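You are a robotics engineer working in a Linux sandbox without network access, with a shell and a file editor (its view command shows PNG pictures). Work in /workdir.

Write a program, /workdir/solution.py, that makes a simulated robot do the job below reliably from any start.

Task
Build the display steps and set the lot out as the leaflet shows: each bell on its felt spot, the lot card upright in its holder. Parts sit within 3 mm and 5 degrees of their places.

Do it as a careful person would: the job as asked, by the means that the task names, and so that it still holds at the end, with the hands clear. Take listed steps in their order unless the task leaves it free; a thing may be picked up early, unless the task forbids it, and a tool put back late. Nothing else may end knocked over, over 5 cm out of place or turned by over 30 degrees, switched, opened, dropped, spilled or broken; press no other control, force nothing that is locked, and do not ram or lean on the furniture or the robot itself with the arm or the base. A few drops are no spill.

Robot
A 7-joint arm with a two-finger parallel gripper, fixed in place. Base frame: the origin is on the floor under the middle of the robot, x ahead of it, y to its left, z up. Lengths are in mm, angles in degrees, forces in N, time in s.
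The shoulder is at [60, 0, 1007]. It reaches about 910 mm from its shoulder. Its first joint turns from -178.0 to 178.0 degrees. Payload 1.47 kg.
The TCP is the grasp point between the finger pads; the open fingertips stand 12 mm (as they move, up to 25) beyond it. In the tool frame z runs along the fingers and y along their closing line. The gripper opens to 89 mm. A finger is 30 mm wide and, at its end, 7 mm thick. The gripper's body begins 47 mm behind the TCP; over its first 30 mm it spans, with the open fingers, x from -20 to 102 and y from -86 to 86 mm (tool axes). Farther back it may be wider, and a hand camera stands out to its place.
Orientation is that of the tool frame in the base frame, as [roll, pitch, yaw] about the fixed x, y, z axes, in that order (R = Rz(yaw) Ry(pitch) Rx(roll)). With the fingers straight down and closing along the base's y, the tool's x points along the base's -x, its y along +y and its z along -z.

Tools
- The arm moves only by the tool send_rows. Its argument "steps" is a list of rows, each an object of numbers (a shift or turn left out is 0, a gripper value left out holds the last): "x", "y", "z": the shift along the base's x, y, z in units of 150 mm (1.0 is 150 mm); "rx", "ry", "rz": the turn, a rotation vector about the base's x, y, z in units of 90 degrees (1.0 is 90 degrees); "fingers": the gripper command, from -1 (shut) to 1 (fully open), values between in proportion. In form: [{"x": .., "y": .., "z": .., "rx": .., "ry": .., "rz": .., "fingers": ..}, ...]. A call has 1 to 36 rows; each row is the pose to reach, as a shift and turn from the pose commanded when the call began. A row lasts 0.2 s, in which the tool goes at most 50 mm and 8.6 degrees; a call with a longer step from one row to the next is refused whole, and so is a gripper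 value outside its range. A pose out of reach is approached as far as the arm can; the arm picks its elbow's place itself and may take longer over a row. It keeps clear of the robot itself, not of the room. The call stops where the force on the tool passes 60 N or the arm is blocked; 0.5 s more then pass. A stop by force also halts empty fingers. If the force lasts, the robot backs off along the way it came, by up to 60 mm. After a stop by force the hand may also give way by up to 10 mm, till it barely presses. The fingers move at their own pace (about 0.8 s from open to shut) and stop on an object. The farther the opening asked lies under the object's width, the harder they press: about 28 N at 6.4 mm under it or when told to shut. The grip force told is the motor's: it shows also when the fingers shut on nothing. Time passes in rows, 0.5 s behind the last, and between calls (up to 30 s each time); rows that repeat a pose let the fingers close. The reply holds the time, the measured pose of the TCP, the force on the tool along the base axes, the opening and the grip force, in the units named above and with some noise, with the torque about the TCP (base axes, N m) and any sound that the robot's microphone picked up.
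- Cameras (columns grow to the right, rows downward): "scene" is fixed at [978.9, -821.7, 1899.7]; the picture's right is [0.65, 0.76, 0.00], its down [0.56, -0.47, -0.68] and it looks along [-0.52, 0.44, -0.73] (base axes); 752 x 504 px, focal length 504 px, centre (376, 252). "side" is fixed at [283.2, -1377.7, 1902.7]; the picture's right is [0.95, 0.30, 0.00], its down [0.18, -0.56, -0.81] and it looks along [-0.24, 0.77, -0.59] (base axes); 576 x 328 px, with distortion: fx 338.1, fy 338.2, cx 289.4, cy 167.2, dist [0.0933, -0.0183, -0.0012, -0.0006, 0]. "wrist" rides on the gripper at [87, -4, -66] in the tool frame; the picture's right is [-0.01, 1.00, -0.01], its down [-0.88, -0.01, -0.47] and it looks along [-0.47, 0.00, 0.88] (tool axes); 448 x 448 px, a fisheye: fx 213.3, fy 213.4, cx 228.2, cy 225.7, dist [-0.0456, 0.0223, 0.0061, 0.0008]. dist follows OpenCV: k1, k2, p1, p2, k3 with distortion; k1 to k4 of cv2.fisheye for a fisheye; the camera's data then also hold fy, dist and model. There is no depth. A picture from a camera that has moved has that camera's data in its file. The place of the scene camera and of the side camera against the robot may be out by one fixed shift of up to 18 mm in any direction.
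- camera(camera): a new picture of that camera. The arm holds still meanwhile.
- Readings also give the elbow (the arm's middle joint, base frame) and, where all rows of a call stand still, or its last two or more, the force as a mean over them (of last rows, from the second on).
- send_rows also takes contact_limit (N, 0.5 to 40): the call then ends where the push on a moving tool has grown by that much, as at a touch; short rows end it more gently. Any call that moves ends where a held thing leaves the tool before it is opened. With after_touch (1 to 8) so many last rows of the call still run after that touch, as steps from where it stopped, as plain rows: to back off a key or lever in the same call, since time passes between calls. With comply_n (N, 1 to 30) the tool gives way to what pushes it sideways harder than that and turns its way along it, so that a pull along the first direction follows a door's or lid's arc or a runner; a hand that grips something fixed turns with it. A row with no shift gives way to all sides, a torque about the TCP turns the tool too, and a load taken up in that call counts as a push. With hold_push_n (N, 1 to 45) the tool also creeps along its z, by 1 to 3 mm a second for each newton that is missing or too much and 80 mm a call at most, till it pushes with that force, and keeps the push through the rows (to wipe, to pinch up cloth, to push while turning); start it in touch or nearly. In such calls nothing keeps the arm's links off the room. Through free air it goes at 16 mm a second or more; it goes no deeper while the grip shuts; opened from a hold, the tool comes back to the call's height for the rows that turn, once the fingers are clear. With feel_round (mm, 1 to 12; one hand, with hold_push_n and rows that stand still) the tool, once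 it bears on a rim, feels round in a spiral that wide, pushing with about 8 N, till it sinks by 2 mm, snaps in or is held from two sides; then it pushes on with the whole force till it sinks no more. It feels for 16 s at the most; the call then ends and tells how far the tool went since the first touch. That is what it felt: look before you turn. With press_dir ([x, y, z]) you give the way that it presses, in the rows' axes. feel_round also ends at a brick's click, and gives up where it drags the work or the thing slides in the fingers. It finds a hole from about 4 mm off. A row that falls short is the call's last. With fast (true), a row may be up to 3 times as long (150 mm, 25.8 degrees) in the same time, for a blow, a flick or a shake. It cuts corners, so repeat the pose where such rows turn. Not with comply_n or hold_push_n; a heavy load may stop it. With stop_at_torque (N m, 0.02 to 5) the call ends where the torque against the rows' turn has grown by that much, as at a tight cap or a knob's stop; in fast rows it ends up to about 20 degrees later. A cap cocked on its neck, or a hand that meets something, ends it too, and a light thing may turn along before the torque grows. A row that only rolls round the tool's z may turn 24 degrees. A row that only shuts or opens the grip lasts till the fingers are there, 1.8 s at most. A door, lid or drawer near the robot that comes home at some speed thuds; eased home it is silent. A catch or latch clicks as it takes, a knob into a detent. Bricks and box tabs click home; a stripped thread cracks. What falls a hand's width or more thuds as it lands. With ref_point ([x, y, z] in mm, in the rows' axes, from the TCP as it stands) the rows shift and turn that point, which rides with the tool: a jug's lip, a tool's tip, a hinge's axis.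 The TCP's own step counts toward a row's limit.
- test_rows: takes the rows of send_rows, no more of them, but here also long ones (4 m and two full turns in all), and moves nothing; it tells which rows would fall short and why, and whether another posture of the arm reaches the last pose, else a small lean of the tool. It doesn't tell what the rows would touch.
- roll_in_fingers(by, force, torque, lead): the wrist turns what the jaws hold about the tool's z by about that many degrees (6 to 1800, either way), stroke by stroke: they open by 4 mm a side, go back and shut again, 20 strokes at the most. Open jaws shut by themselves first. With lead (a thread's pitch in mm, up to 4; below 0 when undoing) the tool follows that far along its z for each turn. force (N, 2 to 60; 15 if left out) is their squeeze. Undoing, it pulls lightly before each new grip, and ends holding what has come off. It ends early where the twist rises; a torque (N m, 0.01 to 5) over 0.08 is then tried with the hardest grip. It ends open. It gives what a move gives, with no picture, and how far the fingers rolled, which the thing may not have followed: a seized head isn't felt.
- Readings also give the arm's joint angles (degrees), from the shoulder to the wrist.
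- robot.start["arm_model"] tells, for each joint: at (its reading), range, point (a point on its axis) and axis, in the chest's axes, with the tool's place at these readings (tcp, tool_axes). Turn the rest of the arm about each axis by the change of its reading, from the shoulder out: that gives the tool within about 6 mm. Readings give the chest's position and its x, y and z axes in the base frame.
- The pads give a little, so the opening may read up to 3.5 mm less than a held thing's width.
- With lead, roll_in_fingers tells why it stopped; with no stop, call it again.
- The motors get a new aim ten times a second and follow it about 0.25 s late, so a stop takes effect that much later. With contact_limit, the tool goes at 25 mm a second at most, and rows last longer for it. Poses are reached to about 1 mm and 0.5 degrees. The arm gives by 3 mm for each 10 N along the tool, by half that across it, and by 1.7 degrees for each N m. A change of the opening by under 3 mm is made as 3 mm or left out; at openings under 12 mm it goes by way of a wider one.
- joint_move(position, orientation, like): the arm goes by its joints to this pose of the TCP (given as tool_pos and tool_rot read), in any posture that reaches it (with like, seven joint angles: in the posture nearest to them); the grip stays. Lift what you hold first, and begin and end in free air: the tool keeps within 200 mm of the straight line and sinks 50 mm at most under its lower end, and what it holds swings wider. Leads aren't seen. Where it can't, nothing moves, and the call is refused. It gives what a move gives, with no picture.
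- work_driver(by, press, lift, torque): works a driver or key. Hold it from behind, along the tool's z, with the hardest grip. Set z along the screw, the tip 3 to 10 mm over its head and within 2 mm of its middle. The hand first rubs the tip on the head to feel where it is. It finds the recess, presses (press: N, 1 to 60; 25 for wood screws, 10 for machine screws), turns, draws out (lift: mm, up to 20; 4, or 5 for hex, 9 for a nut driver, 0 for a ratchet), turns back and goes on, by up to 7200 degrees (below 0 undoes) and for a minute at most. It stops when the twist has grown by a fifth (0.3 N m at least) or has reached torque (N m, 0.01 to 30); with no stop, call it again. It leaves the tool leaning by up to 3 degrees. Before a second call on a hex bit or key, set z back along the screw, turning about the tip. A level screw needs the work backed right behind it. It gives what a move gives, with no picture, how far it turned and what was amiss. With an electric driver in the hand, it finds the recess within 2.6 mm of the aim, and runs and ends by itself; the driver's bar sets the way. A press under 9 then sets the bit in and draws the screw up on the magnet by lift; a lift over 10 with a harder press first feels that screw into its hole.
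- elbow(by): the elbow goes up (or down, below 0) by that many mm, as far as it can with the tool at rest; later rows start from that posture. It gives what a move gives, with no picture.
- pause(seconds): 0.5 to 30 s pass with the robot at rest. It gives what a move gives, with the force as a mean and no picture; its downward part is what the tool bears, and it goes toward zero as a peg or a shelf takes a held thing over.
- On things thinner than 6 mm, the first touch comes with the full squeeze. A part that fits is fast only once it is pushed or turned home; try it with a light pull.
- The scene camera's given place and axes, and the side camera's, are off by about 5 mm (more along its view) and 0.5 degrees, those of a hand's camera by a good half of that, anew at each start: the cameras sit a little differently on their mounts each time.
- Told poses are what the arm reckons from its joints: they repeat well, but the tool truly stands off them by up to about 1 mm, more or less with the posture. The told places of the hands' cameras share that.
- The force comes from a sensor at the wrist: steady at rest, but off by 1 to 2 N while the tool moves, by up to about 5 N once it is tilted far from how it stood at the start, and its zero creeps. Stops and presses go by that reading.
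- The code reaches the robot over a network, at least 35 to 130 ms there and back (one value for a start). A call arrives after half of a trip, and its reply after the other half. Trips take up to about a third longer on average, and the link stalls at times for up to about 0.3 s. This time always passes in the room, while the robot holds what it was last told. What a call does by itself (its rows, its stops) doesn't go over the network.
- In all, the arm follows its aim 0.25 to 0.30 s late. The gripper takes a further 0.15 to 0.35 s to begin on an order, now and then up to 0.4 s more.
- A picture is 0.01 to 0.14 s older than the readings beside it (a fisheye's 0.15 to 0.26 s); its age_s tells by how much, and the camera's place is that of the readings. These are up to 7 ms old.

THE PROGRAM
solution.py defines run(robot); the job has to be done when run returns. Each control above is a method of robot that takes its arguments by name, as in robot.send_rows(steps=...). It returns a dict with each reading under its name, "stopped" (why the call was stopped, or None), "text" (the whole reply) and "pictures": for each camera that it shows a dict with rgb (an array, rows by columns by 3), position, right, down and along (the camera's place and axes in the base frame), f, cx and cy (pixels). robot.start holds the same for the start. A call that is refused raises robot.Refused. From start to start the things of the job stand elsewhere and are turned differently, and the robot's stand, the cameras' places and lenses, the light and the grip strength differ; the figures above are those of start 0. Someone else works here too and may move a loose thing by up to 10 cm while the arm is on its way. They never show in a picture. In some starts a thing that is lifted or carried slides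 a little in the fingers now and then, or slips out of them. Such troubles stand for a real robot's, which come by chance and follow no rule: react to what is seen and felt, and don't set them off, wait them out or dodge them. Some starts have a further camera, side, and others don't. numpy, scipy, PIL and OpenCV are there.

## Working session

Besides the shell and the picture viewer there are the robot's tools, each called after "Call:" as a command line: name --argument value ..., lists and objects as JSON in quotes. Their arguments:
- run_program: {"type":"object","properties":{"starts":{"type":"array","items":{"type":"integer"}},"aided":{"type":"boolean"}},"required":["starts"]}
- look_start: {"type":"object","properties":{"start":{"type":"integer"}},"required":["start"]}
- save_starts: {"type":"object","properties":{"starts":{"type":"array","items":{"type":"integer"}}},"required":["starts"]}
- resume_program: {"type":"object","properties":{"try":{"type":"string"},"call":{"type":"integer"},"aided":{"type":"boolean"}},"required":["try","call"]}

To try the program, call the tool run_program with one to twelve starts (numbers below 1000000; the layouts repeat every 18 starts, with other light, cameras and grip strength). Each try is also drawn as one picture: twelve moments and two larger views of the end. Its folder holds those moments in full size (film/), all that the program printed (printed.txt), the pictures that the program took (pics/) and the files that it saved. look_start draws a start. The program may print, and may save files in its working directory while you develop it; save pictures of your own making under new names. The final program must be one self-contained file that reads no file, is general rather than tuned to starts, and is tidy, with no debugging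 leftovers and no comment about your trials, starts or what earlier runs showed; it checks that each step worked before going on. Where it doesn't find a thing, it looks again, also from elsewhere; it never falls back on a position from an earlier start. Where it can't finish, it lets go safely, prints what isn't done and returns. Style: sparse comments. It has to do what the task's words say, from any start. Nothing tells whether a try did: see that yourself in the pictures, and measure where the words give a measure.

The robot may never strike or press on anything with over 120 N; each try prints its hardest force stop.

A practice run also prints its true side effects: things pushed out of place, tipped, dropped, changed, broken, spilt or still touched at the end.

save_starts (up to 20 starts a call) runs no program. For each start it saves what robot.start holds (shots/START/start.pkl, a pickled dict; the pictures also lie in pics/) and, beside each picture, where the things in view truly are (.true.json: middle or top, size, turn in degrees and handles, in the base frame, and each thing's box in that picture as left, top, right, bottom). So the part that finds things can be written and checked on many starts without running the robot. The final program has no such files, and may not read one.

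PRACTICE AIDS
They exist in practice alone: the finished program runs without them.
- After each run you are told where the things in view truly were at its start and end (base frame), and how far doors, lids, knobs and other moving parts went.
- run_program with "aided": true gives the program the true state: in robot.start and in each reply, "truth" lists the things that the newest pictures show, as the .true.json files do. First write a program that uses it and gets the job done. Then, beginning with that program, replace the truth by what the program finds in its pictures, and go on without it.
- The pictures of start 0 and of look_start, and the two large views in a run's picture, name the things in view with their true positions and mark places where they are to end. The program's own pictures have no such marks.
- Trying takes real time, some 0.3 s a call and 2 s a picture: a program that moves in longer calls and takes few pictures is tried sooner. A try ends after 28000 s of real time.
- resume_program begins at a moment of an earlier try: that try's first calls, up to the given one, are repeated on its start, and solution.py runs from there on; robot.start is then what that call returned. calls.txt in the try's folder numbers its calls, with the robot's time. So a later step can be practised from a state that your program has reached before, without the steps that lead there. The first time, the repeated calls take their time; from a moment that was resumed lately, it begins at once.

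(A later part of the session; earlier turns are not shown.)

```bash
cd /workdir && wc -l src/*.py && cat src/60_grasps.py
```

```text
   96 src/10_base.py
  141 src/20_arm.py
  266 src/30_models.py
  159 src/40_vision.py
  154 src/50_search.py
   99 src/55_colours.py
   69 src/60_grasps.py
  219 src/70_eyes.py
  414 src/80_job.py
   12 src/90_run.py
 1629 total
# ---------------------------------------------------------------- grasps

HOLDS = dict(  # y and z of the fingertips, side of the camera, width between the pads
    cheek=((38, 80, -90, 12), (38, 80, 90, 12), (56, 82, 0, 56), (56, 82, 180, 56)),
    brace=((0, 28, 0, 6),), tread=((0, -5, 0, 52),), card=((0, 29, 0, 2),),
    knob=((0, 28.5, 0, 13.5),), enamel=((0, 38, 0, 11.5),), tall=((0, 52, 0, 13.5),))
LEANS = (0, 10, -10, 15, -15, 20, -20, 25, -25, 30, 35, 40)
FINGER = ((7, 0), (12, 17), (18, 39), (32, 48), (46, 58))  # thickness from a distance behind the tip on
STAND_UP = ((0, 85), (-8, 85), (8, 85), (0, 75), (-8, 75), (-8, 68))  # leans to take a fallen bell and to set it down
SIDEWAYS = (85, 75, 65, 55, 50)  # leans to stand a fallen cheek up
FLATWAYS = (  # leans and holds to carry it flat, by a tenon or by its top step
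    ((90, -90, 70, -70), [(y, -20.5, side, 30) for y in (52, -58) for side in (0, 180)]),
    ((105, 120, 135), HOLDS["cheek"][2:]),
    ((130, -130), [(y, -15.5, side, 30) for y in (52, -58) for side in (0, 180)]))
PARKING = (26, 20, 0)  # where on the board it is left to be taken anew
BODY = (((-38, 0, -200), (40, 60, -47)), ((0, 0, -110), (110, 30, -52)), ((-55, 0, -300), (55, 60, -150)))
SLACK = dict(tread=7, card=14)  # of the open fingers
DEPTHS = dict(cheek=TENON, brace=BRACE[2], tread=11, card=BOARD["holder"][2])  # of the joints
JOINTS = dict(  # how high a part may be felt to stand when it is in, and its play along the pads
    cheek=(4.5, 0.7), brace=(9, 1.1), tread=(4, 1.3))
SLIDE = dict(  # how freely a held part is refitted along the pads, downward and about the closing line; its longest slide
    cheek=(0.3, 2, 2, 25), brace=(1, 2, 0.15, 18), tread=(1, 2, 2, 11), card=(0, 0, 0, 0))


def turns_of(kind):
    """The turns about its upright axis that leave a part looking the same."""
    return range(0, 360, 15) if kind in BELLS else (0,) if kind == "cheek" else (0, 180)


def alike(kind, pose):
    return [pose @ Pose(R=turn(Z * angle)) for angle in turns_of(kind)]


class Grasp:
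    """The tool's pose in a part's frame."""

    def __init__(self, kind, hold, lean, scale):
        y, z, side, width = hold
        self.width, self.lean = width * scale, lean
        self.opening = self.width + SLACK.get(kind, 16)
        self.pad = Z * (fingertip(self.width) - 12)
        R = downward(side, lean)
        self.pose = Pose((0, y * scale, z * scale + (15 if abs(lean) > 60 else 12)) - R @ self.pad, R)
        if kind == "cheek" and abs(lean) > 45:  # the fingertips end at its far face
            self.pose += X * np.sign(R[0, 2]) * (CHEEK_X - np.abs(R[0]) @ (15, 0, 12))

    def frame(self, tool):
        """An upright frame between the pads, y along the closing line."""
        return Pose(tool(self.pad), turn(Z * (azimuth(tool.R[:, 1]) - 90)))


def upward(tool):
    """The steepest way up between the pads."""
    return unit(Z - tool.R[:, 1] * tool.R[2, 1])


def clearance(tool, opening, things):
    """The least distance between the hand and the things; the board counts as a floor under the hand's body."""
    board, *others = things
    half, tip = opening / 2, fingertip(opening)
    hand = [((-15, 0, -47), (15, half + reach, tip - end)) for reach, end in FINGER]
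    hand = np.array(hand + list(BODY))
    points = tool.inv(np.vstack([thing.points for thing in others]))[:, None]
    points[..., 1] = np.abs(points[..., 1])
    corners = [corner for (x0, _, z0), (x1, y, z1) in BODY for corner in itertools.product((x0, x1), (-y, y), (z0, z1))]
    height = tool(corners)[:, 2].min() - board.points[:, 2].max()
    return min(height, np.linalg.norm(points - np.clip(points, hand[:, 0], hand[:, 1]), axis=2).min())
```

```bash
cd /workdir && cat src/80_job.py src/90_run.py
```

```text
# ---------------------------------------------------------------- the job

class Step:
    def __init__(self, name, seat):
        self.name, self.seat = name, seat
        self.part = None  # set once it is done


class Job:
    def __init__(self, robot):
        self.arm = Arm(robot)
        self.kin = self.arm.kin
        self.scene = Scene(robot, self.arm)
        self.steps = []
        self.part = self.grasp = self.origin = None  # what the hand holds, how, and where it came from
        self.taken = self.held = None  # its pose in the tool frame, at first and now
        self.parking = None

    def list_steps(self):
        """Each part with its pose on the board, in the leaflet's order."""
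        rows = [(y + CHEEK_Y, z - TENON) for y, z in zip(DOWELS, STEPS)]
        steps = [("cheek", (x, CHEEK_Y, -TENON)) for x in (-SPAN, SPAN)]
        steps += [("brace", (0, CHEEK_Y + np.mean(NOTCH[:2]), rows[2][1] - BRACE[2]))]
        steps += [("tread", (0, y, z)) for y, z in rows]
        for (y, z), names in list(zip(rows, self.scene.plan))[::-1]:
            steps += [(name, (k * FELT[0], y, z + TREAD[2] + FELT[2])) for k, name in zip((-1, 0, 1), names)]
        steps += [("card", (0, BOARD["holder_y"], 0))]
        return [Step(name, Pose(np.array(place) * self.scene.scale)) for name, place in steps]

    # -------- choosing a grasp

    def above(self, tool, rise):
        return self.kin.within_reach(tool + upward(tool) * rise)

    def best_pose(self, part, poses, grasp):
        """The pose of the part at which the hand has most room and reach, or None."""
        others = [t for t in self.scene.things if t is not part]
        options = []
        for pose in poses:
            tool = pose @ grasp.pose
            room = clearance(tool + upward(tool) * (18 if part.kind == "tread" else 0), grasp.opening, others)
            twist = abs(wrap(azimuth(tool.R[:, 0]) - self.kin.bearing(tool.p)))
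            if room > 2:
                options.append((min(room, 20) - twist / 40, pose, tool))
        for _, pose, tool in sorted(options, key=lambda option: -option[0]):
            raised = tool + (Z * 100 - heading(self.kin.bearing(tool.p)) * 24)
            if self.kin.posture(raised, tool + Z * 40, tool) is not None:
                return pose
        return None

    def ways(self, part, seat):
        """Ways to move a part, the simplest first: leans to take it and to set it down, holds, and poses to end in."""
        kind, board, scale = part.kind, self.scene.board.pose, self.scene.scale
        if kind in BELLS and part.fallen:  # it is set down tilted and rights itself
            yield np.add(STAND_UP, (part.pose.tilt, 0)), HOLDS[kind], alike(kind, board @ seat)
        else:
            yield zip(LEANS, LEANS), HOLDS[kind], alike(kind, board @ seat)
        if kind == "cheek":
            spots = [board @ Pose(np.array(PARKING) * scale, turn(Z * angle)) for angle in range(0, 360, 15)]
            leans = sorted(SIDEWAYS, key=lambda lean: abs(lean - part.pose.tilt))
            yield zip(leans, leans), HOLDS[kind][2:], spots
            if part.fallen:
                flat = Pose(Z * CHEEK_X * scale, turn(Y * np.copysign(90, -part.pose.R[2, 0]))) @ Pose((0, -10, -50))
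                for leans, holds in FLATWAYS:
                    yield zip(leans, leans), holds, [spot @ flat for spot in spots]

    def choose_grasps(self, part, seat):
        """How to take a part, how to set it down, and where to park it if it cannot go straight to its seat."""
        poses = [part.pose] if part.fallen else alike(part.kind, part.pose)
        for detour, (pairs, holds, ends) in enumerate(self.ways(part, seat)):
            for leans, hold in itertools.product(pairs, holds):
                first, last = (Grasp(part.kind, hold, lean, self.scene.scale) for lean in leans)
                start = self.best_pose(part, poses, first)
                end = start and self.best_pose(part, ends, last)
                if end:
                    part.pose = start
                    return first, last, end if detour else None
        return None

    # -------- picking up

    def pick(self, step):
        scene = self.scene
        if scene.lacks(step.name):
            scene.search(step.name)
        for part in sorted(scene.loose(step.name), key=lambda t: (
                not (t.askew or scene.over_board(t)), -round(t.pose.tilt), np.linalg.norm(t.pose.p - self.kin.shoulder))):
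            choice = self.choose_grasps(part, step.seat)
            if choice:
                break
        try:
            if not choice:
                raise Trouble(f"there is no way to grip the {part.name}")
            grasp, self.grasp, self.parking = choice
            tare = self.take(part, grasp)
        except Trouble:
            scene.forget(part)
            raise
        self.part, self.origin = part, self.parking or part.pose
        self.taken = self.held = self.arm.pose.inv @ part.pose @ Pose(R=turn(Y * (self.grasp.lean - grasp.lean)))
        self.lift(tare + (1.3 if part.kind == "card" else 3))

    def lift(self, limit):
        """Draws the part out of its tray, unless the tray comes along."""
        arm, part, tool = self.arm, self.part, self.arm.aim
        arm.move(tool + Z * 20, step=10)
        if arm.load > limit:
            arm.rest()
        if arm.load > limit:
            arm.move(tool, step=4)
            self.part = None
            self.let_go()
            raise Trouble(f"the {part.name} was stuck in its rack")
        arm.move(tool + Z * 30, tool + Z * 40, self.above(tool, 100), step=20)

    def take(self, part, grasp):
        """Closes the fingers on a part. Tells the load that the empty hand read."""
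        scene, arm = self.scene, self.arm
        scene.travel(self.above(part.pose @ grasp.pose, 110), part.pose @ grasp.pose)
        arm.grip(grasp.opening)
        views = []
        for rise in (110, 45):
            arm.move(self.above(part.pose @ grasp.pose, rise), step=20)
            views.append(scene.look())
            if not scene.confirm(part, views):
                raise Trouble(f"the {part.name} is not where it was")
        tool, tare = part.pose @ grasp.pose + -arm.lag, arm.load
        up = upward(tool)
        arm.move(tool + up * 40)
        if not arm.move(tool + up * (14 if part.fallen or part.askew else 8), step=5, contact_limit=6):
            raise Trouble(f"the fingers met something above the {part.name}")
        if part.kind == "tread":  # the gaps beside it only take fingers that are nearly shut
            self.sink(tool + up * 8)
            arm.grip(grasp.width + 1)
        if not self.sink(tool) and part.kind == "tread" and not part.askew:
            part.pose = part.pose + self.make_room(tool)
        idle = arm.twist
        arm.grip(0)
        arm.rest()
        if abs(arm.width - grasp.width) > min(3, 0.6 * grasp.width):
            arm.grip(grasp.opening)
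            raise Trouble(f"the fingers missed the {part.name}")
        for _ in range(6):
            if part.kind == "card" and abs(arm.twist - idle) > 0.05:  # twisted, it would jam in its rack
                arm.move(arm.aim.turned(Z * np.copysign(0.7, arm.twist - idle), grasp.pad))
        frame = grasp.frame(arm.pose)
        if part.kind in BELLS:
            part.pose = part.pose + frame.R @ Y * -frame.inv(part.pose.p)[1]
        else:
            fit(part, [scene.look()], (0.5, 1, 0, 0, 0, 0.5), scene.things, frame=frame)
        return tare

    def sink(self, tool):
        """Brings the open fingers down to a pose, or to just above what stops them."""
        reached = self.arm.move(tool, step=2, contact_limit=6)
        if not reached:
            self.arm.move(Pose(self.arm.pose.p + upward(tool), tool.R))
        return reached

    def make_room(self, tool):
        """Nudges the tread between the fingers aside so that they can sink beside it. Tells the shift."""
        arm, shift = self.arm, np.zeros(3)
        step = tool.R[:, 1] * np.copysign(4, (self.scene.trays.get("treads", tool.p) - tool.p) @ tool.R[:, 1])
        for _ in range(2):
            shift, height = shift + step, arm.aim.p[2]
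            arm.move(tool + (shift + Z * (height - tool.p[2])), step=2, contact_limit=6)
            if self.sink(tool + shift):
                break
            if arm.aim.p[2] > height - 1:
                step = step * -1.8
        return shift

    # -------- setting down

    @property
    def holding(self):
        return self.part is not None and self.arm.width > 0.5 * self.grasp.width

    def sight(self):
        """Measures the held part, which may have slid, in a new view."""
        part, view = self.part, self.scene.look()
        if not self.holding:
            raise Trouble("the part slipped out of the fingers")
        part.pose = view.tool @ self.held
        if part.kind in SLIDE:
            self.refit(part, view)
            self.held = view.tool.inv @ part.pose
        return view

    def refit(self, part, view):
        """Fits the held part from where it was, from short slides and, if none fits well, from long ones."""
        frame = self.grasp.frame(view.tool)
        along, down, about, farthest = SLIDE[part.kind]
        sag = 2 if part.kind == "cheek" and self.grasp.width > 20 else 0
        tilts = [0 * Y] + [3 * Y, -3 * Y] * bool(about) + [3 * X, -3 * X] * bool(sag)

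        def fitted(pose, doubt, play):
            part.pose = pose
            return fit(part, [view], (play, 0.5, down, sag, about, 0.3), self.scene.things, frame=frame) - doubt, part.pose

        tried = [fitted(part.pose, 0.04, along)]
        for drop in np.arange(0, farthest + 1, 3.5):
            far = drop > 8
            if far and best(tried)[0] > 0.8:
                break
            for shift, tilt in itertools.product((0, 0.13, -0.13, 0.26, -0.26) if far else [0], tilts):
                slid = frame @ Pose((X * shift - Z) * drop, turn(tilt)) @ frame.inv @ view.tool @ self.taken
                tried.append(fitted(slid, 0.04 * (drop > 0 or tilt.any()) + 0.04 * far, along + far))
        part.support, part.pose = best(tried)

    def goal(self, seat):
        return self.scene.board.pose @ seat @ self.held.inv

    def place(self, step):
        scene, arm, part = self.scene, self.arm, self.part
        turned = self.best_pose(part, alike(part.kind, scene.board.pose @ step.seat), self.grasp)
        if turned is None:
            raise Trouble(f"the place of the {part.name} is out of reach")
        seat = scene.board.pose.inv @ turned
        depth = DEPTHS.get(part.kind, 0) * scene.scale
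        part.pose = arm.pose @ self.held
        scene.travel(self.above(self.goal(seat), depth + 60), self.goal(seat), load=part)
        scene.follow_board(self.sight())
        arm.move(self.above(self.goal(seat), arm.aim.p[2] - self.goal(seat).p[2]))
        arm.move(self.above(self.goal(seat), depth + 35), step=15)
        arm.move(self.goal(seat) + Z * (depth + 20), step=5, contact_limit=4)
        before = scene.board.pose
        scene.follow_board(self.sight())
        if np.linalg.norm(scene.board.pose.p - before.p) > 8:
            raise Trouble("the board has been moved")
        if part.kind in JOINTS:
            self.insert(seat, depth)
        elif part.kind == "card":
            self.slot_in(seat, depth)
        elif not -6 < self.lower(self.goal(seat) + -arm.lag) < 15:
            raise Trouble(f"the {part.name} did not come to stand on its felt")
        tool, step.part, self.part = arm.aim, part, None
        part.pose, part.askew = scene.board.pose @ step.seat, False
        scene.board.riders.append(part)
        for attempt in range(6):
            if attempt:
                self.set_right(part, seat, tool)
            self.let_go()
            views = [scene.look()]
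            scene.confirm(scene.board, views)
            if self.sits_well(step, views, close=True):
                return
            if part.kind in JOINTS or not part.seen:
                break
        self.inspect([step])

    def let_go(self):
        arm = self.arm
        for gap in (5.5, 6.3):  # a card is first given just the room to settle on its edge
            if arm.width < 3.5:
                arm.grip(gap)
                arm.rest()
        arm.grip(self.grasp.opening)
        arm.move(self.above(arm.aim, 25), self.above(arm.aim, 60), step=12)

    def set_right(self, part, seat, tool):
        """Grips a part again: the pads set a leaning card upright, and a bell is shifted onto its felt."""
        arm, error = self.arm, np.zeros(3)
        if part.kind in BELLS:
            tool = self.scene.board.pose @ seat @ self.grasp.pose
            error = (part.pose.p - self.scene.board.pose(seat.p)) * [1, 1, 0]
        arm.move(tool + (error + Z * 50), tool + (error + Z * 40), step=10)
        tool = tool + -arm.lag
        if not arm.move(tool + error, step=5, contact_limit=6):
            return
        arm.grip(0)
        if part.kind in BELLS:
            arm.move(tool + (error + Z * 4), tool + Z * 6, step=3)
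            self.lower(tool)

    def lower(self, aim, step=2.0):
        """Slides over to above an aim and goes down till it touches. Tells how far above the aim that is."""
        arm = self.arm
        arm.move(aim + Z * (arm.pose.p[2] - aim.p[2] - 0.5), step=1)
        arm.move(aim + Z * -8, step=step, contact_limit=4)
        return arm.pose.p[2] - aim.p[2]

    def insert(self, seat, depth):
        """Lowers a part into its joints; where it lands on their rim, slides it about till it sinks."""
        arm, part = self.arm, self.part
        allowance, play = JOINTS[part.kind]
        for i in (0, 0, 1, -1, 2, -2, 3, -3):
            along, across, _ = self.grasp.frame(self.goal(seat)).R.T
            aim = self.goal(seat) + along * i * play
            if not arm.move(aim + Z * (depth + 18), aim + Z * (depth + 6), step=5, contact_limit=4):
                raise Trouble(f"something is in the way of the {part.name}")
            aim = aim + -arm.lag
            if any(self.lower(aim + across * j * 0.6) < allowance for j in (0, 1, -1, 2, -2, 3, -3)):
                arm.move(arm.aim + Z * -10, step=2, contact_limit=6)
                self.scene.follow_board(self.sight())
                if part.pose.p[2] - self.scene.board.pose(seat.p)[2] < allowance + 2.5:
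                    return
            arm.move(arm.aim + Z * (aim.p[2] + depth + 20 - arm.aim.p[2]), step=8)
            self.scene.follow_board(self.sight())
        raise Trouble(f"the {part.name} did not go in")

    def slot_in(self, seat, depth):
        """Feels the card into its slot by one corner, draws that to the slot's end and turns the card level."""
        arm, goal = self.arm, self.goal(seat)
        for side in (1, -1):
            along, across, _ = self.grasp.frame(goal).R.T * side
            corner = goal.inv(self.scene.board.pose(seat.p) + along * CARD[0] * self.scene.scale)
            aim = goal.turned(across * 14, corner) + along * -8
            if self.kin.posture(aim + Z * (depth + 18), aim) is not None:
                break
        arm.move(aim + (Z * (depth + 18) - across * 3), step=8)
        rim = self.lower(aim + across * -3, step=1.2)
        if not any(self.lower(aim + across * j, step=1.2) < rim - 3.5 for j in np.arange(-1.5, 3.1, 0.5)):
            raise Trouble("the card did not find its slot")
        aim = Pose(arm.pose.p + Z * 1.5, aim.R)
        arm.move(aim)
        arm.move(aim + along * 15, step=0.7, contact_limit=2.5)
        aim = Pose(arm.pose.p - along * 0.7, aim.R)
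        arm.move(aim)
        slide = max(rim - depth - 1, 0)
        end = aim.inv(aim(corner) + turn(across * 14) @ Z * (depth - 1.5 - slide))
        arm.send([aim.turned(across * -angle, end) for angle in range(1, 15)], contact_limit=4)
        arm.move(arm.aim + Z * -depth, step=1.2, contact_limit=4)

    # -------- checking

    def sits_well(self, step, views, close):
        """Whether a part is in its place; a close look from just above it allows a stricter test."""
        part, target = step.part, self.scene.board.pose @ step.seat
        if part.kind == "card":
            lean = self.scene.lean_of(part, target, views)
            return part.seen and (lean < 3.5 or not close)
        seen = self.scene.confirm(part, views)
        error = target.inv @ part.pose
        return seen and np.linalg.norm(error.p[:2]) < (1.5 if close else 2.4) and (part.kind in BELLS or abs(error.yaw) < 3)

    def inspect(self, steps):
        """Looks at the stand from three sides and reopens the steps whose part is not in its place."""
        scene = self.scene
        self.arm.grip(OPEN)
        views = scene.look_around(scene.board.pose(np.mean([step.seat.p for step in steps], 0)), 300, radius=100)
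        scene.confirm(scene.board, views)
        for step in steps:
            part = step.part
            part.pose = scene.board.pose @ step.seat
            views.sort(key=lambda view: len(visible_edges(view, part, scene.things)[0]))
            if not self.sits_well(step, views, close=False):
                step.part = None
                scene.board.riders.remove(part)

    def recover(self):
        """Gets the hand clear after a mishap, and notes a part that has slipped out."""
        self.arm.rest()
        if self.part and not self.holding:
            self.part.pose = self.arm.pose @ self.held
            self.scene.forget(self.part)
            self.arm.grip(self.grasp.opening)
            self.part = None
        if self.scene.things and clearance(self.arm.aim, OPEN, [t for t in self.scene.things if t is not self.part]) < 120:
            self.arm.move(self.above(self.arm.aim, 35), self.above(self.arm.aim, 70), step=12)

    def put_back(self):
        arm, part = self.arm, self.part
        tool, part.pose = self.origin @ self.held.inv, arm.pose @ self.held
        self.scene.travel(self.above(tool, 100), tool, load=part)
        arm.move(self.above(tool, 100))
        self.sight()
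        tool = self.origin @ self.held.inv
        if arm.move(tool + Z * 40, tool + Z * 8, step=5, contact_limit=6):
            arm.move(tool + Z * -6, step=1.5, contact_limit=4)
        part.pose, part.askew, self.part = self.origin, part.askew and not self.parking, None
        self.let_go()

    def carry_out(self, step):
        for attempt in range(10):
            try:
                if self.part and attempt % 2 == 0:  # it may sit badly in the fingers
                    self.put_back()
                if self.part is None:
                    self.pick(step)
                if self.parking:
                    self.put_back()
                else:
                    self.place(step)
            except Trouble as trouble:
                print(f"Setting the {step.name}: {trouble}.")
                self.recover()
                if isinstance(trouble, Missing):
                    break
            if step.part:
                return
        if self.part:
            self.put_back()

    def run(self):
        self.scene.survey()
        self.steps = self.list_steps()
        for _ in range(3):
            for step in self.steps:
                if step.part is None:
                    self.carry_out(step)
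                if step.part is None and step.name in JOINTS:
                    raise Trouble(f"the {step.name} could not be set in its place")
            self.inspect([step for step in self.steps if step.part and step.name not in ("cheek", "brace")])
            if all(step.part for step in self.steps):
                return
        raise Trouble("not all of the lot could be set out")

    def withdraw(self):
        self.recover()
        if self.part:
            self.put_back()


def run(robot):
    job = Job(robot)
    try:
        job.run()
        print("The steps are built and the lot is set out.")
    except Trouble as trouble:
        left = [step.name for step in job.steps if step.part is None]
        print(f"Stopped because {trouble}. Not done: {', '.join(left) or 'all of it'}.")
    try:
        job.withdraw()
    except Trouble as trouble:
        print(f"The hand could not be taken clear: {trouble}.")
```

```bash
cd /workdir && cat src/10_base.py src/20_arm.py src/30_models.py
```

```text
"""Builds the display steps and sets out the bells and the lot card as the leaflet shows."""
import itertools

import cv2
import numpy as np
from scipy import ndimage
from scipy.optimize import linear_sum_assignment
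from scipy.spatial.transform import Rotation

X, Y, Z = np.eye(3)


class Trouble(Exception):
    """A step did not work out."""


class Missing(Trouble):
    """A part is nowhere to be seen."""


class Refusal(Trouble):
    """The robot would not make a move."""


# ---------------------------------------------------------------- geometry

def unit(v):
    return v / (np.linalg.norm(v, axis=-1, keepdims=True) + 1e-12)


def wrap(angle):
    return (angle + 180) % 360 - 180


def azimuth(v):
    return float(np.degrees(np.arctan2(v[1], v[0])))


def heading(angle):
    return np.array([np.cos(np.radians(angle)), np.sin(np.radians(angle)), 0])


def turn(vector):
    return Rotation.from_rotvec(vector, degrees=True).as_matrix()


def turn_of(matrix):
    return Rotation.from_matrix(matrix).as_rotvec(degrees=True)


def angle_between(a, b):
    return float(np.degrees(np.arccos(np.clip(unit(a) @ unit(b), -1, 1))))


def best(scored):
    """The (score, value) pair with the highest score."""
    return max(scored, key=lambda pair: pair[0])


def downward(camera_side, lean=0):
    """Fingers down with the camera toward an azimuth; lean swings the fingertips that way."""
    return turn(Z * camera_side) @ np.diag([1.0, -1, -1]) @ turn(Y * lean)


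class Pose:
    def __init__(self, p=(0, 0, 0), R=None):
        self.p = np.array(p, float)
        self.R = np.eye(3) if R is None else np.array(R, float)

    def __matmul__(self, other):
        return Pose(self(other.p), self.R @ other.R)

    def __call__(self, points):
        return np.asarray(points, float) @ self.R.T + self.p

    def __add__(self, shift):
        return Pose(self.p + shift, self.R)

    def turned(self, vector, pivot):
        """The pose turned about a point that is given in its own frame."""
        R = turn(vector) @ self.R
        return Pose(self(pivot) - R @ pivot, R)

    @property
    def inv(self):
        return Pose(-self.p @ self.R, self.R.T)

    @property
    def yaw(self):
        return azimuth(self.R[:, 0])

    @property
    def tilt(self):
        return angle_between(self.R[:, 2], Z)


# ---------------------------------------------------------------- arm

OPEN = 89.0


def fingertip(width):
    """How far the fingertips stand beyond the TCP at an opening; they swing on 55 mm links."""
    return np.sqrt(55 ** 2 - (width / 2 - 9) ** 2) - 30.3


class Kinematics:
    def __init__(self, start):
        model = start["arm_model"]
        chest = np.array(start["chest position"])
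        self.zero = np.array(model["at"])
        self.limits = np.array(model["range"])
        self.points = np.array(model["point"]) + chest
        self.axes = unit(np.array(model["axis"]))
        self.tool = Pose(model["tcp"] + chest, turn(turn_of(np.array(model["tool_axes"]).T)))
        self.shoulder = self.points[0]

    def forward(self, joints):
        link, points, axes = Pose(), [], []
        for point, axis, R in zip(self.points, self.axes, turn(self.axes * (joints - self.zero)[:, None])):
            points.append(link(point))
            axes.append(link.R @ axis)
            link = link @ Pose(point - R @ point, R)
        return link @ self.tool, np.array(points), np.array(axes)

    def bearing(self, point):
        return azimuth(point - self.shoulder)

    def solve(self, pose, joints):
        """Joint angles for a pose near the given ones, with the wrist above the tool, or None."""
        ease = np.array([1, 1, 0.3, 1, 0.3, 1, 1])
        for _ in range(16):
            tool, points, axes = self.forward(joints)
            error = np.r_[(pose.p - tool.p) / 300, np.radians(turn_of(pose.R @ tool.R.T))]
            if np.abs(error).max() < 1e-3:
                inside = np.all(np.abs(joints - self.limits.mean(1)) < np.ptp(self.limits, axis=1) / 2 - 10)
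                return joints if inside and 36 < joints[3] < 160 and points[5, 2] > tool.p[2] + 40 else None
            jacobian = np.vstack([np.cross(axes, tool.p - points).T / 300, axes.T]) * ease
            step = ease * (jacobian.T @ np.linalg.solve(jacobian @ jacobian.T + 1e-4 * np.eye(6), error))
            joints = joints + np.degrees(step) * min(1, 0.4 / np.abs(step).max())
        return None

    def posture(self, *poses):
        """Elbow-up joint angles for the first pose that lead on through the others, or None."""
        bearing = self.bearing(poses[0].p)
        roll = wrap(bearing - azimuth(poses[0].R[:, 1]) - 90)
        for swing in (0, 40, -40):
            path = [np.array([bearing - swing / 2, 25, swing, 100, 0, 55, roll])]
            while len(path) <= len(poses) and path[-1] is not None:
                path.append(self.solve(poses[len(path) - 1], path[-1]))
            if path[-1] is not None:
                return path[1]
        return None

    def within_reach(self, pose):
        """The pose, shifted toward the middle of the arm's range as far as need be."""
        middle = self.shoulder + heading(self.bearing(pose.p)) * 480
        way = unit((middle - pose.p) * [1, 1, 0])
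        for shift in range(0, 400, 12):
            if self.posture(pose + way * shift) is not None:
                return pose + way * shift
        raise Trouble("a pose is out of reach")


class Arm:
    def __init__(self, robot):
        self.robot = robot
        self.kin = Kinematics(robot.start)
        self.read(robot.start)
        self.aim = self.pose

    def read(self, reply):
        self.reply = reply
        self.pose = Pose(reply["tool_pos"], Rotation.from_euler("xyz", reply["tool_rot"], degrees=True).as_matrix())
        self.width, self.twist = reply["grip_width"], reply["wrist_torque"][2]
        self.load = -reply.get("mean force", reply["contact_force"])[2]

    def call(self, control, **arguments):
        try:
            self.read(getattr(self.robot, control)(**arguments))
        except self.robot.Refused as refusal:
            raise Refusal(f"a move was refused ({refusal})") from refusal
        if self.reply["stopped"]:
            self.aim = self.pose
            if "left the tool" in self.reply["stopped"]:
                raise Trouble("the part slipped out of the fingers")
            if "contact_limit" not in arguments:
                raise Trouble("the arm was stopped on its way")

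    @property
    def lag(self):
        """How far the tool stands aside of its aim."""
        return (self.pose.p - self.aim.p) * [1, 1, 0]

    def send(self, poses, **options):
        """Runs through poses, one a row. False if a touch or the arm's reach ended it early."""
        for first in range(0, len(poses), 36):
            batch = poses[first:first + 36]
            rows = [np.r_[(p.p - self.aim.p) / 150, turn_of(p.R @ self.aim.R.T) / 90] for p in batch]
            steps = [dict(zip(("x", "y", "z", "rx", "ry", "rz"), row.tolist())) for row in rows]
            self.call("send_rows", steps=steps, **options)
            if self.reply["stopped"] or "out of reach" in self.reply["text"]:
                self.aim = self.pose
                return False
            self.aim = batch[-1]
        return True

    def move(self, *goals, step=30.0, **options):
        """Goes in straight lines, by step mm a row."""
        poses, last = [], self.aim
        for goal in goals:
            shift, spin = goal.p - last.p, turn_of(goal.R @ last.R.T)
            count = int(max(np.linalg.norm(shift) / step, np.linalg.norm(spin) / 7) + 0.999)
            poses += [Pose(last.p + shift * k, turn(spin * k) @ last.R) for k in np.arange(1, count + 1) / count]
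            last = goal
        return self.send(poses, **options)

    def swing(self, goal, *then):
        """Goes by the joints through free air, into a posture that also serves the poses to come."""
        joints = self.kin.posture(goal, *then)
        if joints is None:
            raise Trouble("a pose is out of reach")
        angles = Rotation.from_matrix(goal.R).as_euler("xyz", degrees=True)
        try:
            self.call("joint_move", position=goal.p.tolist(), orientation=angles.tolist(), like=joints.tolist())
        except Refusal:
            if not self.move(goal):
                raise
        self.aim = goal

    def grip(self, width):
        self.call("send_rows", steps=[{"fingers": float(np.clip(2 * width / OPEN - 1, -1, 1))}])

    def rest(self):
        self.call("pause", seconds=0.5)


# ---------------------------------------------------------------- the kit
# Proportions of the parts in mm; their common scale is measured from the board.
# Board: origin on its top, card holder toward -y. Other parts: origin under their middle.

BOARD = dict(half_x=112, half_y=108, thick=16, mortise_y=(-36, 74), mortise=(6.3, 15.3),
             holder_y=-91.2, holder=(46, 9, 10), slot=(36, 1.7))
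SPAN = 84  # from the middle to a cheek
TENON = 12
CHEEK_X = 6  # half of its thickness
CHEEK_Y = 22  # the cheek's middle on the board
RISERS = (-84, -28, 28)
STEPS = (40, 74, 108)
DOWELS = (-56, 0, 56)
DOWEL = (2.7, 10)  # radius, height
NOTCH = (68.5, 75.5, 83)  # for the brace: from y, to y, floor
BRACE = (100, 3, 48.5)
SLOT = 6.8
TREAD = (100, 26, 9)
HOLE = 3.9
FELT = (52, 21.7, 0.4)  # spacing, radius, thickness
CARD = (35, 1, 50)
COUNTS = dict(cheek=2, tread=3)
TUMBLES = dict(  # turns from which a fallen part is looked for
    cheek=[Y * roll for roll in (-90, -42, -12, 12, 42, 90)], brace=[X * 15], tread=[X * 0, X * 25, Y * 18])
BELLS = dict(  # outlines as (height, radius)
    knob=((0, 16.6), (3, 15.4), (10, 13.7), (18, 12.1), (24, 10.3), (27, 4.2), (31, 5.5), (34, 6.5), (40, 6.5), (43.5, 3.5)),
    enamel=((0, 16.9), (3.7, 16.8), (16, 14.3), (22.7, 13.2), (30, 5.3), (31, 5), (54.6, 5.9), (59, 5.6), (63.5, 2.9)),
    tall=((0, 19.4), (2, 18.6), (6, 17), (14, 14.4), (24, 12.9), (30, 11.3), (34, 7.6), (36, 4.6), (42, 4.5), (55.5, 6.3),
          (67, 6.4), (75, 5.1), (80.4, 5.1), (83.7, 4.1)))
# Leaflet: origin at the middle of its plan, x to the right, y up the sheet.
SHEET = (-310, 110, -45, 252)
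PLAN = 0.319  # the plan's scale


def box_edges(lo, hi, bottom=False):
    """Edges as (end, end, one face, other face); a face is its normal times its width."""
    lo, hi = np.array(lo, float), np.array(hi, float)
    size, edges = hi - lo, []
    for axis in range(3):
        i, j = (axis + 1) % 3, (axis + 2) % 3
        for si, sj in itertools.product((-1, 1), repeat=2):
            a = lo.copy()
            a[i], a[j] = (lo, hi)[si > 0][i], (lo, hi)[sj > 0][j]
            b = a.copy()
            b[axis] = hi[axis]
            if bottom or b[2] > lo[2]:
                edges.append((a, b, np.eye(3)[i] * si * size[j], np.eye(3)[j] * sj * size[i]))
    return edges


def outline(corners):
    corners = np.array(corners, float)
    return [(a, b, Z * 99, Z * 99) for a, b in zip(corners, np.roll(corners, -1, 0))]


def rectangle(x, y, z, half_x, half_y):
    return outline([(x + i * half_x, y + j * half_y, z) for i, j in ((-1, -1), (1, -1), (1, 1), (-1, 1))])


def circle(x, y, z, radius, count):
    radius /= np.cos(np.pi / count)
    return outline([(x, y, z) + radius * heading(360 * k / count) for k in range(count)])


def plate_edges(profile, along, across, half):
    """Edges of an upright plate with an anticlockwise (along, z) profile."""
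    points = [along * a + Z * z for a, z in profile]
    sides = [b - a for a, b in zip(points, points[1:] + points[:1])]
    faces = [along * (d @ Z) - Z * (d @ along) for d in sides]
    edges = []
    for k, (a, d) in enumerate(zip(points, sides)):
        edges.append((a - across * half, a + across * half, faces[k - 1], faces[k]))
        for side in (across, -across):
            edges.append((a + side * half, a + d + side * half, side * 40, unit(faces[k]) * 2 * half))
    return edges


class Shape:
    """Points along a part's edges, boxes that fill it, and the feet of its dowels."""

    def __init__(self, edges, boxes, scale, spacing=3.0, dowels=()):
        rows = []
        for a, b, first, second in edges:
            length = np.linalg.norm(b - a)
            count = max(int(length / spacing), 1 if first @ second > 0 else 8)
            for k in (np.arange(count) + 0.5) / count - 0.5:
                rows.append(((a + b) / 2 + unit(b - a) * k * (length - 1.2), unit(b - a), first, second))
        self.points, self.tangents, *self.faces = np.array(rows).transpose(1, 0, 2)
        self.points = self.points * scale
        self.boxes = np.array(boxes, float) * scale
        self.dowels, self.scale = np.array(dowels) * scale, scale

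    def seen_from(self, eye, focal):
        """Points and tangents of the edges that face the eye and do not merge with a neighbour."""
        sight = eye - self.points
        widths = np.array([(face * sight).sum(1) for face in self.faces]) * focal / (sight ** 2).sum(1)
        keep = (widths.max(0) > 0) & ((widths.min(0) <= 0) | (widths.min(0) > 3))
        points, tangents = [self.points[keep]], [self.tangents[keep]]
        radius, height = np.array(DOWEL) * self.scale
        for foot in self.dowels:
            if np.linalg.norm(eye - foot) < focal * radius / 2.5:
                side = azimuth(eye - foot)
                for angle, level in [(a, k) for a in (-90, 90) for k in (0.2, 0.4, 0.6, 0.8)]:
                    points.append([foot + heading(side + angle) * radius + Z * height * level])
                    tangents.append([Z])
                for angle in range(-60, 61, 20):
                    out = heading(side + angle) * radius
                    points.append([foot + out, foot - out + Z * height])
                    tangents.append([heading(side + angle + 90)] * 2)
        return np.vstack(points), np.vstack(tangents)

    def level_edges(self):
        keep = (np.abs(self.tangents[:, 2]) < 0.1) & (np.maximum(self.faces[0][:, 2], self.faces[1][:, 2]) > 0)
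        return self.points[keep], self.tangents[keep]

    def hides(self, eye, points):
        return blocked(eye, points, self.boxes + [[0.3], [-0.3]])


class Bell:
    """A body of revolution; its edges are its outline as seen from the eye."""

    def __init__(self, kind, scale):
        self.kind = kind
        self.heights, self.radii = np.array(BELLS[kind], float).T * scale
        self.shoulder = self.heights[self.radii > 8 * scale].max()
        sizes = (0.8 * self.radii[0], 8), (0.6 * self.radii[0], self.shoulder), (5, self.heights[-1])
        self.boxes = np.array([((-r, -r, 0), (r, r, z)) for r, z in sizes])
        self.points = np.array([heading(a) * r + Z * z for z, r in zip(self.heights, self.radii) for a in range(0, 360, 30)])
        lying = Pose(R=turn(Y * dict(knob=104, enamel=101, tall=100)[kind]))
        self.lying = lying + (-self.heights[-1] / 3, 0, -lying(self.points)[:, 2].min())

    def seen_from(self, eye, focal):
        z, r = np.r_[0, self.heights, self.heights[-1]], np.r_[0, self.radii, 0]
        dz, dr = np.diff(z), np.diff(r)
        outward = np.array([heading(a) for a in np.arange(0, 360, 7.5)])
        facing = dz[:, None] * (outward @ eye - r[:-1, None]) > (dr * (eye[2] - z[:-1]))[:, None]
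        convex = dr[:-1] * dz[1:] > dz[:-1] * dr[1:]
        ring, spoke = np.nonzero((facing[:-1] != facing[1:]) & convex[:, None])
        keep = (self.radii[ring] > 9) | (spoke % 2 == 0)
        ring, spoke = ring[keep], spoke[keep]
        points = [outward[spoke] * self.radii[ring, None] + Z * self.heights[ring, None]]
        tangents = [np.cross(Z, outward[spoke])]
        height = np.arange(1.1, z[-1], 2.5)
        part = np.searchsorted(z, height) - 1
        radius, flare = np.interp(height, z, r), dr[part] / dz[part]
        cosine = (radius + flare * (eye[2] - height)) / (np.hypot(*eye[:2]) + 1e-9)
        height, radius, flare, cosine = (a[np.abs(cosine) < 1, None] for a in (height, radius, flare, cosine))
        for side in (-90, 90):
            out = cosine * heading(azimuth(eye)) + np.sqrt(1 - cosine ** 2) * heading(azimuth(eye) + side)
            points.append(out * radius + Z * height)
            tangents.append(unit(np.cross(out - Z * flare, eye - points[-1])))
        return np.vstack(points), np.vstack(tangents)

    def level_edges(self):
        top = self.heights[-1]
        rings = [(z, np.interp(z, self.heights, self.radii)) for z in (1, 12, 20, *np.arange(top - 4, 0.6 * top, -8))]
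        marks = [(heading(a) * r + Z * z, heading(a + 90)) for z, r in rings for a in range(0, 360, 6 if z < 5 else 15)]
        return np.array(marks).transpose(1, 0, 2)

    def hides(self, eye, points):
        probes = points[:, None] + unit(eye - points)[:, None] * np.arange(4, 90, 4.0)[:, None]
        radius = np.interp(probes[..., 2], self.heights, self.radii, left=0, right=0)
        return (np.hypot(probes[..., 0], probes[..., 1]) < radius - 0.3).any(1)


def blocked(eye, points, boxes):
    """Which sight lines from the eye to the points cross one of the boxes."""
    cuts = (boxes[None] - eye) / (points - eye + 1e-9)[:, None, None]
    enter, leave = cuts.min(2).max(2), cuts.max(2).min(2)
    return ((enter < leave) & (enter < 1) & (leave > 0)).any(1)


def board_shape(scale):
    b = BOARD
    hx, hy, hz = b["holder"]
    boxes = [((-b["half_x"], -b["half_y"], -b["thick"]), (b["half_x"], b["half_y"], 0)),
             ((-hx, b["holder_y"] - hy, 0), (hx, b["holder_y"] + hy, hz))]
    edges = box_edges(*boxes[0]) + box_edges(*boxes[1]) + rectangle(0, b["holder_y"], hz, *b["slot"])
    for x, y in itertools.product((-SPAN, SPAN), b["mortise_y"]):
        edges += rectangle(x, y, 0, *b["mortise"]) * 2
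    return Shape(edges, boxes, scale)


def cheek_shape(scale):
    (y0, y1, y2), (z0, z1, z2), (n0, n1, floor) = RISERS, STEPS, NOTCH
    tenons = [(y - CHEEK_Y + dy, z) for y in BOARD["mortise_y"] for dy, z in ((-15, TENON), (-15, 0), (15, 0), (15, TENON))]
    profile = [(y0, TENON), *tenons, (-y0, TENON), (-y0, z2), (n1, z2), (n1, floor), (n0, floor), (n0, z2),
               (y2, z2), (y2, z1), (y1, z1), (y1, z0), (y0, z0)]
    blocks = [(y0, -y0, TENON, z0), (y1, -y0, TENON, z1), (y2, -y0, TENON, floor), (y2, n0, z1, z2), (n1, -y0, z1, z2)]
    boxes = [((-CHEEK_X, a, c), (CHEEK_X, b, d)) for a, b, c, d in blocks]
    boxes += [((-2, y - 2, z), (2, y + 2, z + DOWEL[1])) for y, z in zip(DOWELS, STEPS)]
    return Shape(plate_edges(profile, Y, X, CHEEK_X), boxes, scale, dowels=[(0, y, z) for y, z in zip(DOWELS, STEPS)])


def brace_shape(scale):
    x, y, z = BRACE
    inner, outer = SPAN - SLOT, SPAN + SLOT
    right = [(inner, 0), (inner, z / 2), (outer, z / 2), (outer, 0), (x, 0), (x, z)]
    profile = right + [(-a, b) for a, b in right[::-1]]
    boxes = [((a, -y, c), (b, y, z)) for a, b, c in ((-inner, inner, 0), (-x, x, z / 2), (-x, -outer, 0), (outer, x, 0))]
    return Shape(plate_edges(profile, X, Y, y), boxes, scale, spacing=5.0)


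def tread_shape(scale):
    x, y, z = TREAD
    box = ((-x, -y, 0), (x, y, z))
    edges = box_edges(*box)
    for k in (-1, 0, 1):
        edges += circle(k * FELT[0], 0, z + FELT[2], FELT[1], 40)
    for k in (-1, 1):
        edges += circle(k * SPAN, 0, z, HOLE, 12)
    return Shape(edges, [box], scale)


def card_shape(scale):
    x, y, z = CARD
    box = ((-x, -y, 0), (x, y, z))
    return Shape(box_edges(*box), [box], scale)


def leaflet_shape(plan_only=False):
    x0, x1, y0, y1 = SHEET
    edges = rectangle(0, 0, 0, BOARD["half_x"] * PLAN, BOARD["half_y"] * PLAN) * 3
    if not plan_only:
        edges += rectangle((x0 + x1) / 2, (y0 + y1) / 2, 0, (x1 - x0) / 2, (y1 - y0) / 2)
    return Shape(edges, [((x0, y0, -3), (x1, y1, 0))], 1.0, spacing=4.0)


def shape_of(kind, scale):
    if kind in BELLS:
        return Bell(kind, scale)
    return dict(board=board_shape, cheek=cheek_shape, brace=brace_shape, tread=tread_shape, card=card_shape)[kind](scale)


class Thing:
    """A thing in the room; its riders are the parts set on it."""

    def __init__(self, name, shape, pose, support=0.0):
        self.name, self.shape, self.pose, self.support = name, shape, pose, support
        self.kind = name.split()[-1]
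        self.riders = []
        self.askew = False  # after a fall it may rest on anything

    @property
    def points(self):
        return self.pose(self.shape.points)

    @property
    def foot(self):
        return min(self.pose.p[2], self.points[:, 2].min())

    @property
    def fallen(self):
        return self.pose.tilt > 45

    @property
    def seen(self):
        return self.support > (0.22 if self.name.startswith("nickel") else 0.48)

    def move_to(self, pose):
        for rider in self.riders:
            rider.pose = pose @ self.pose.inv @ rider.pose
        self.pose = pose
```

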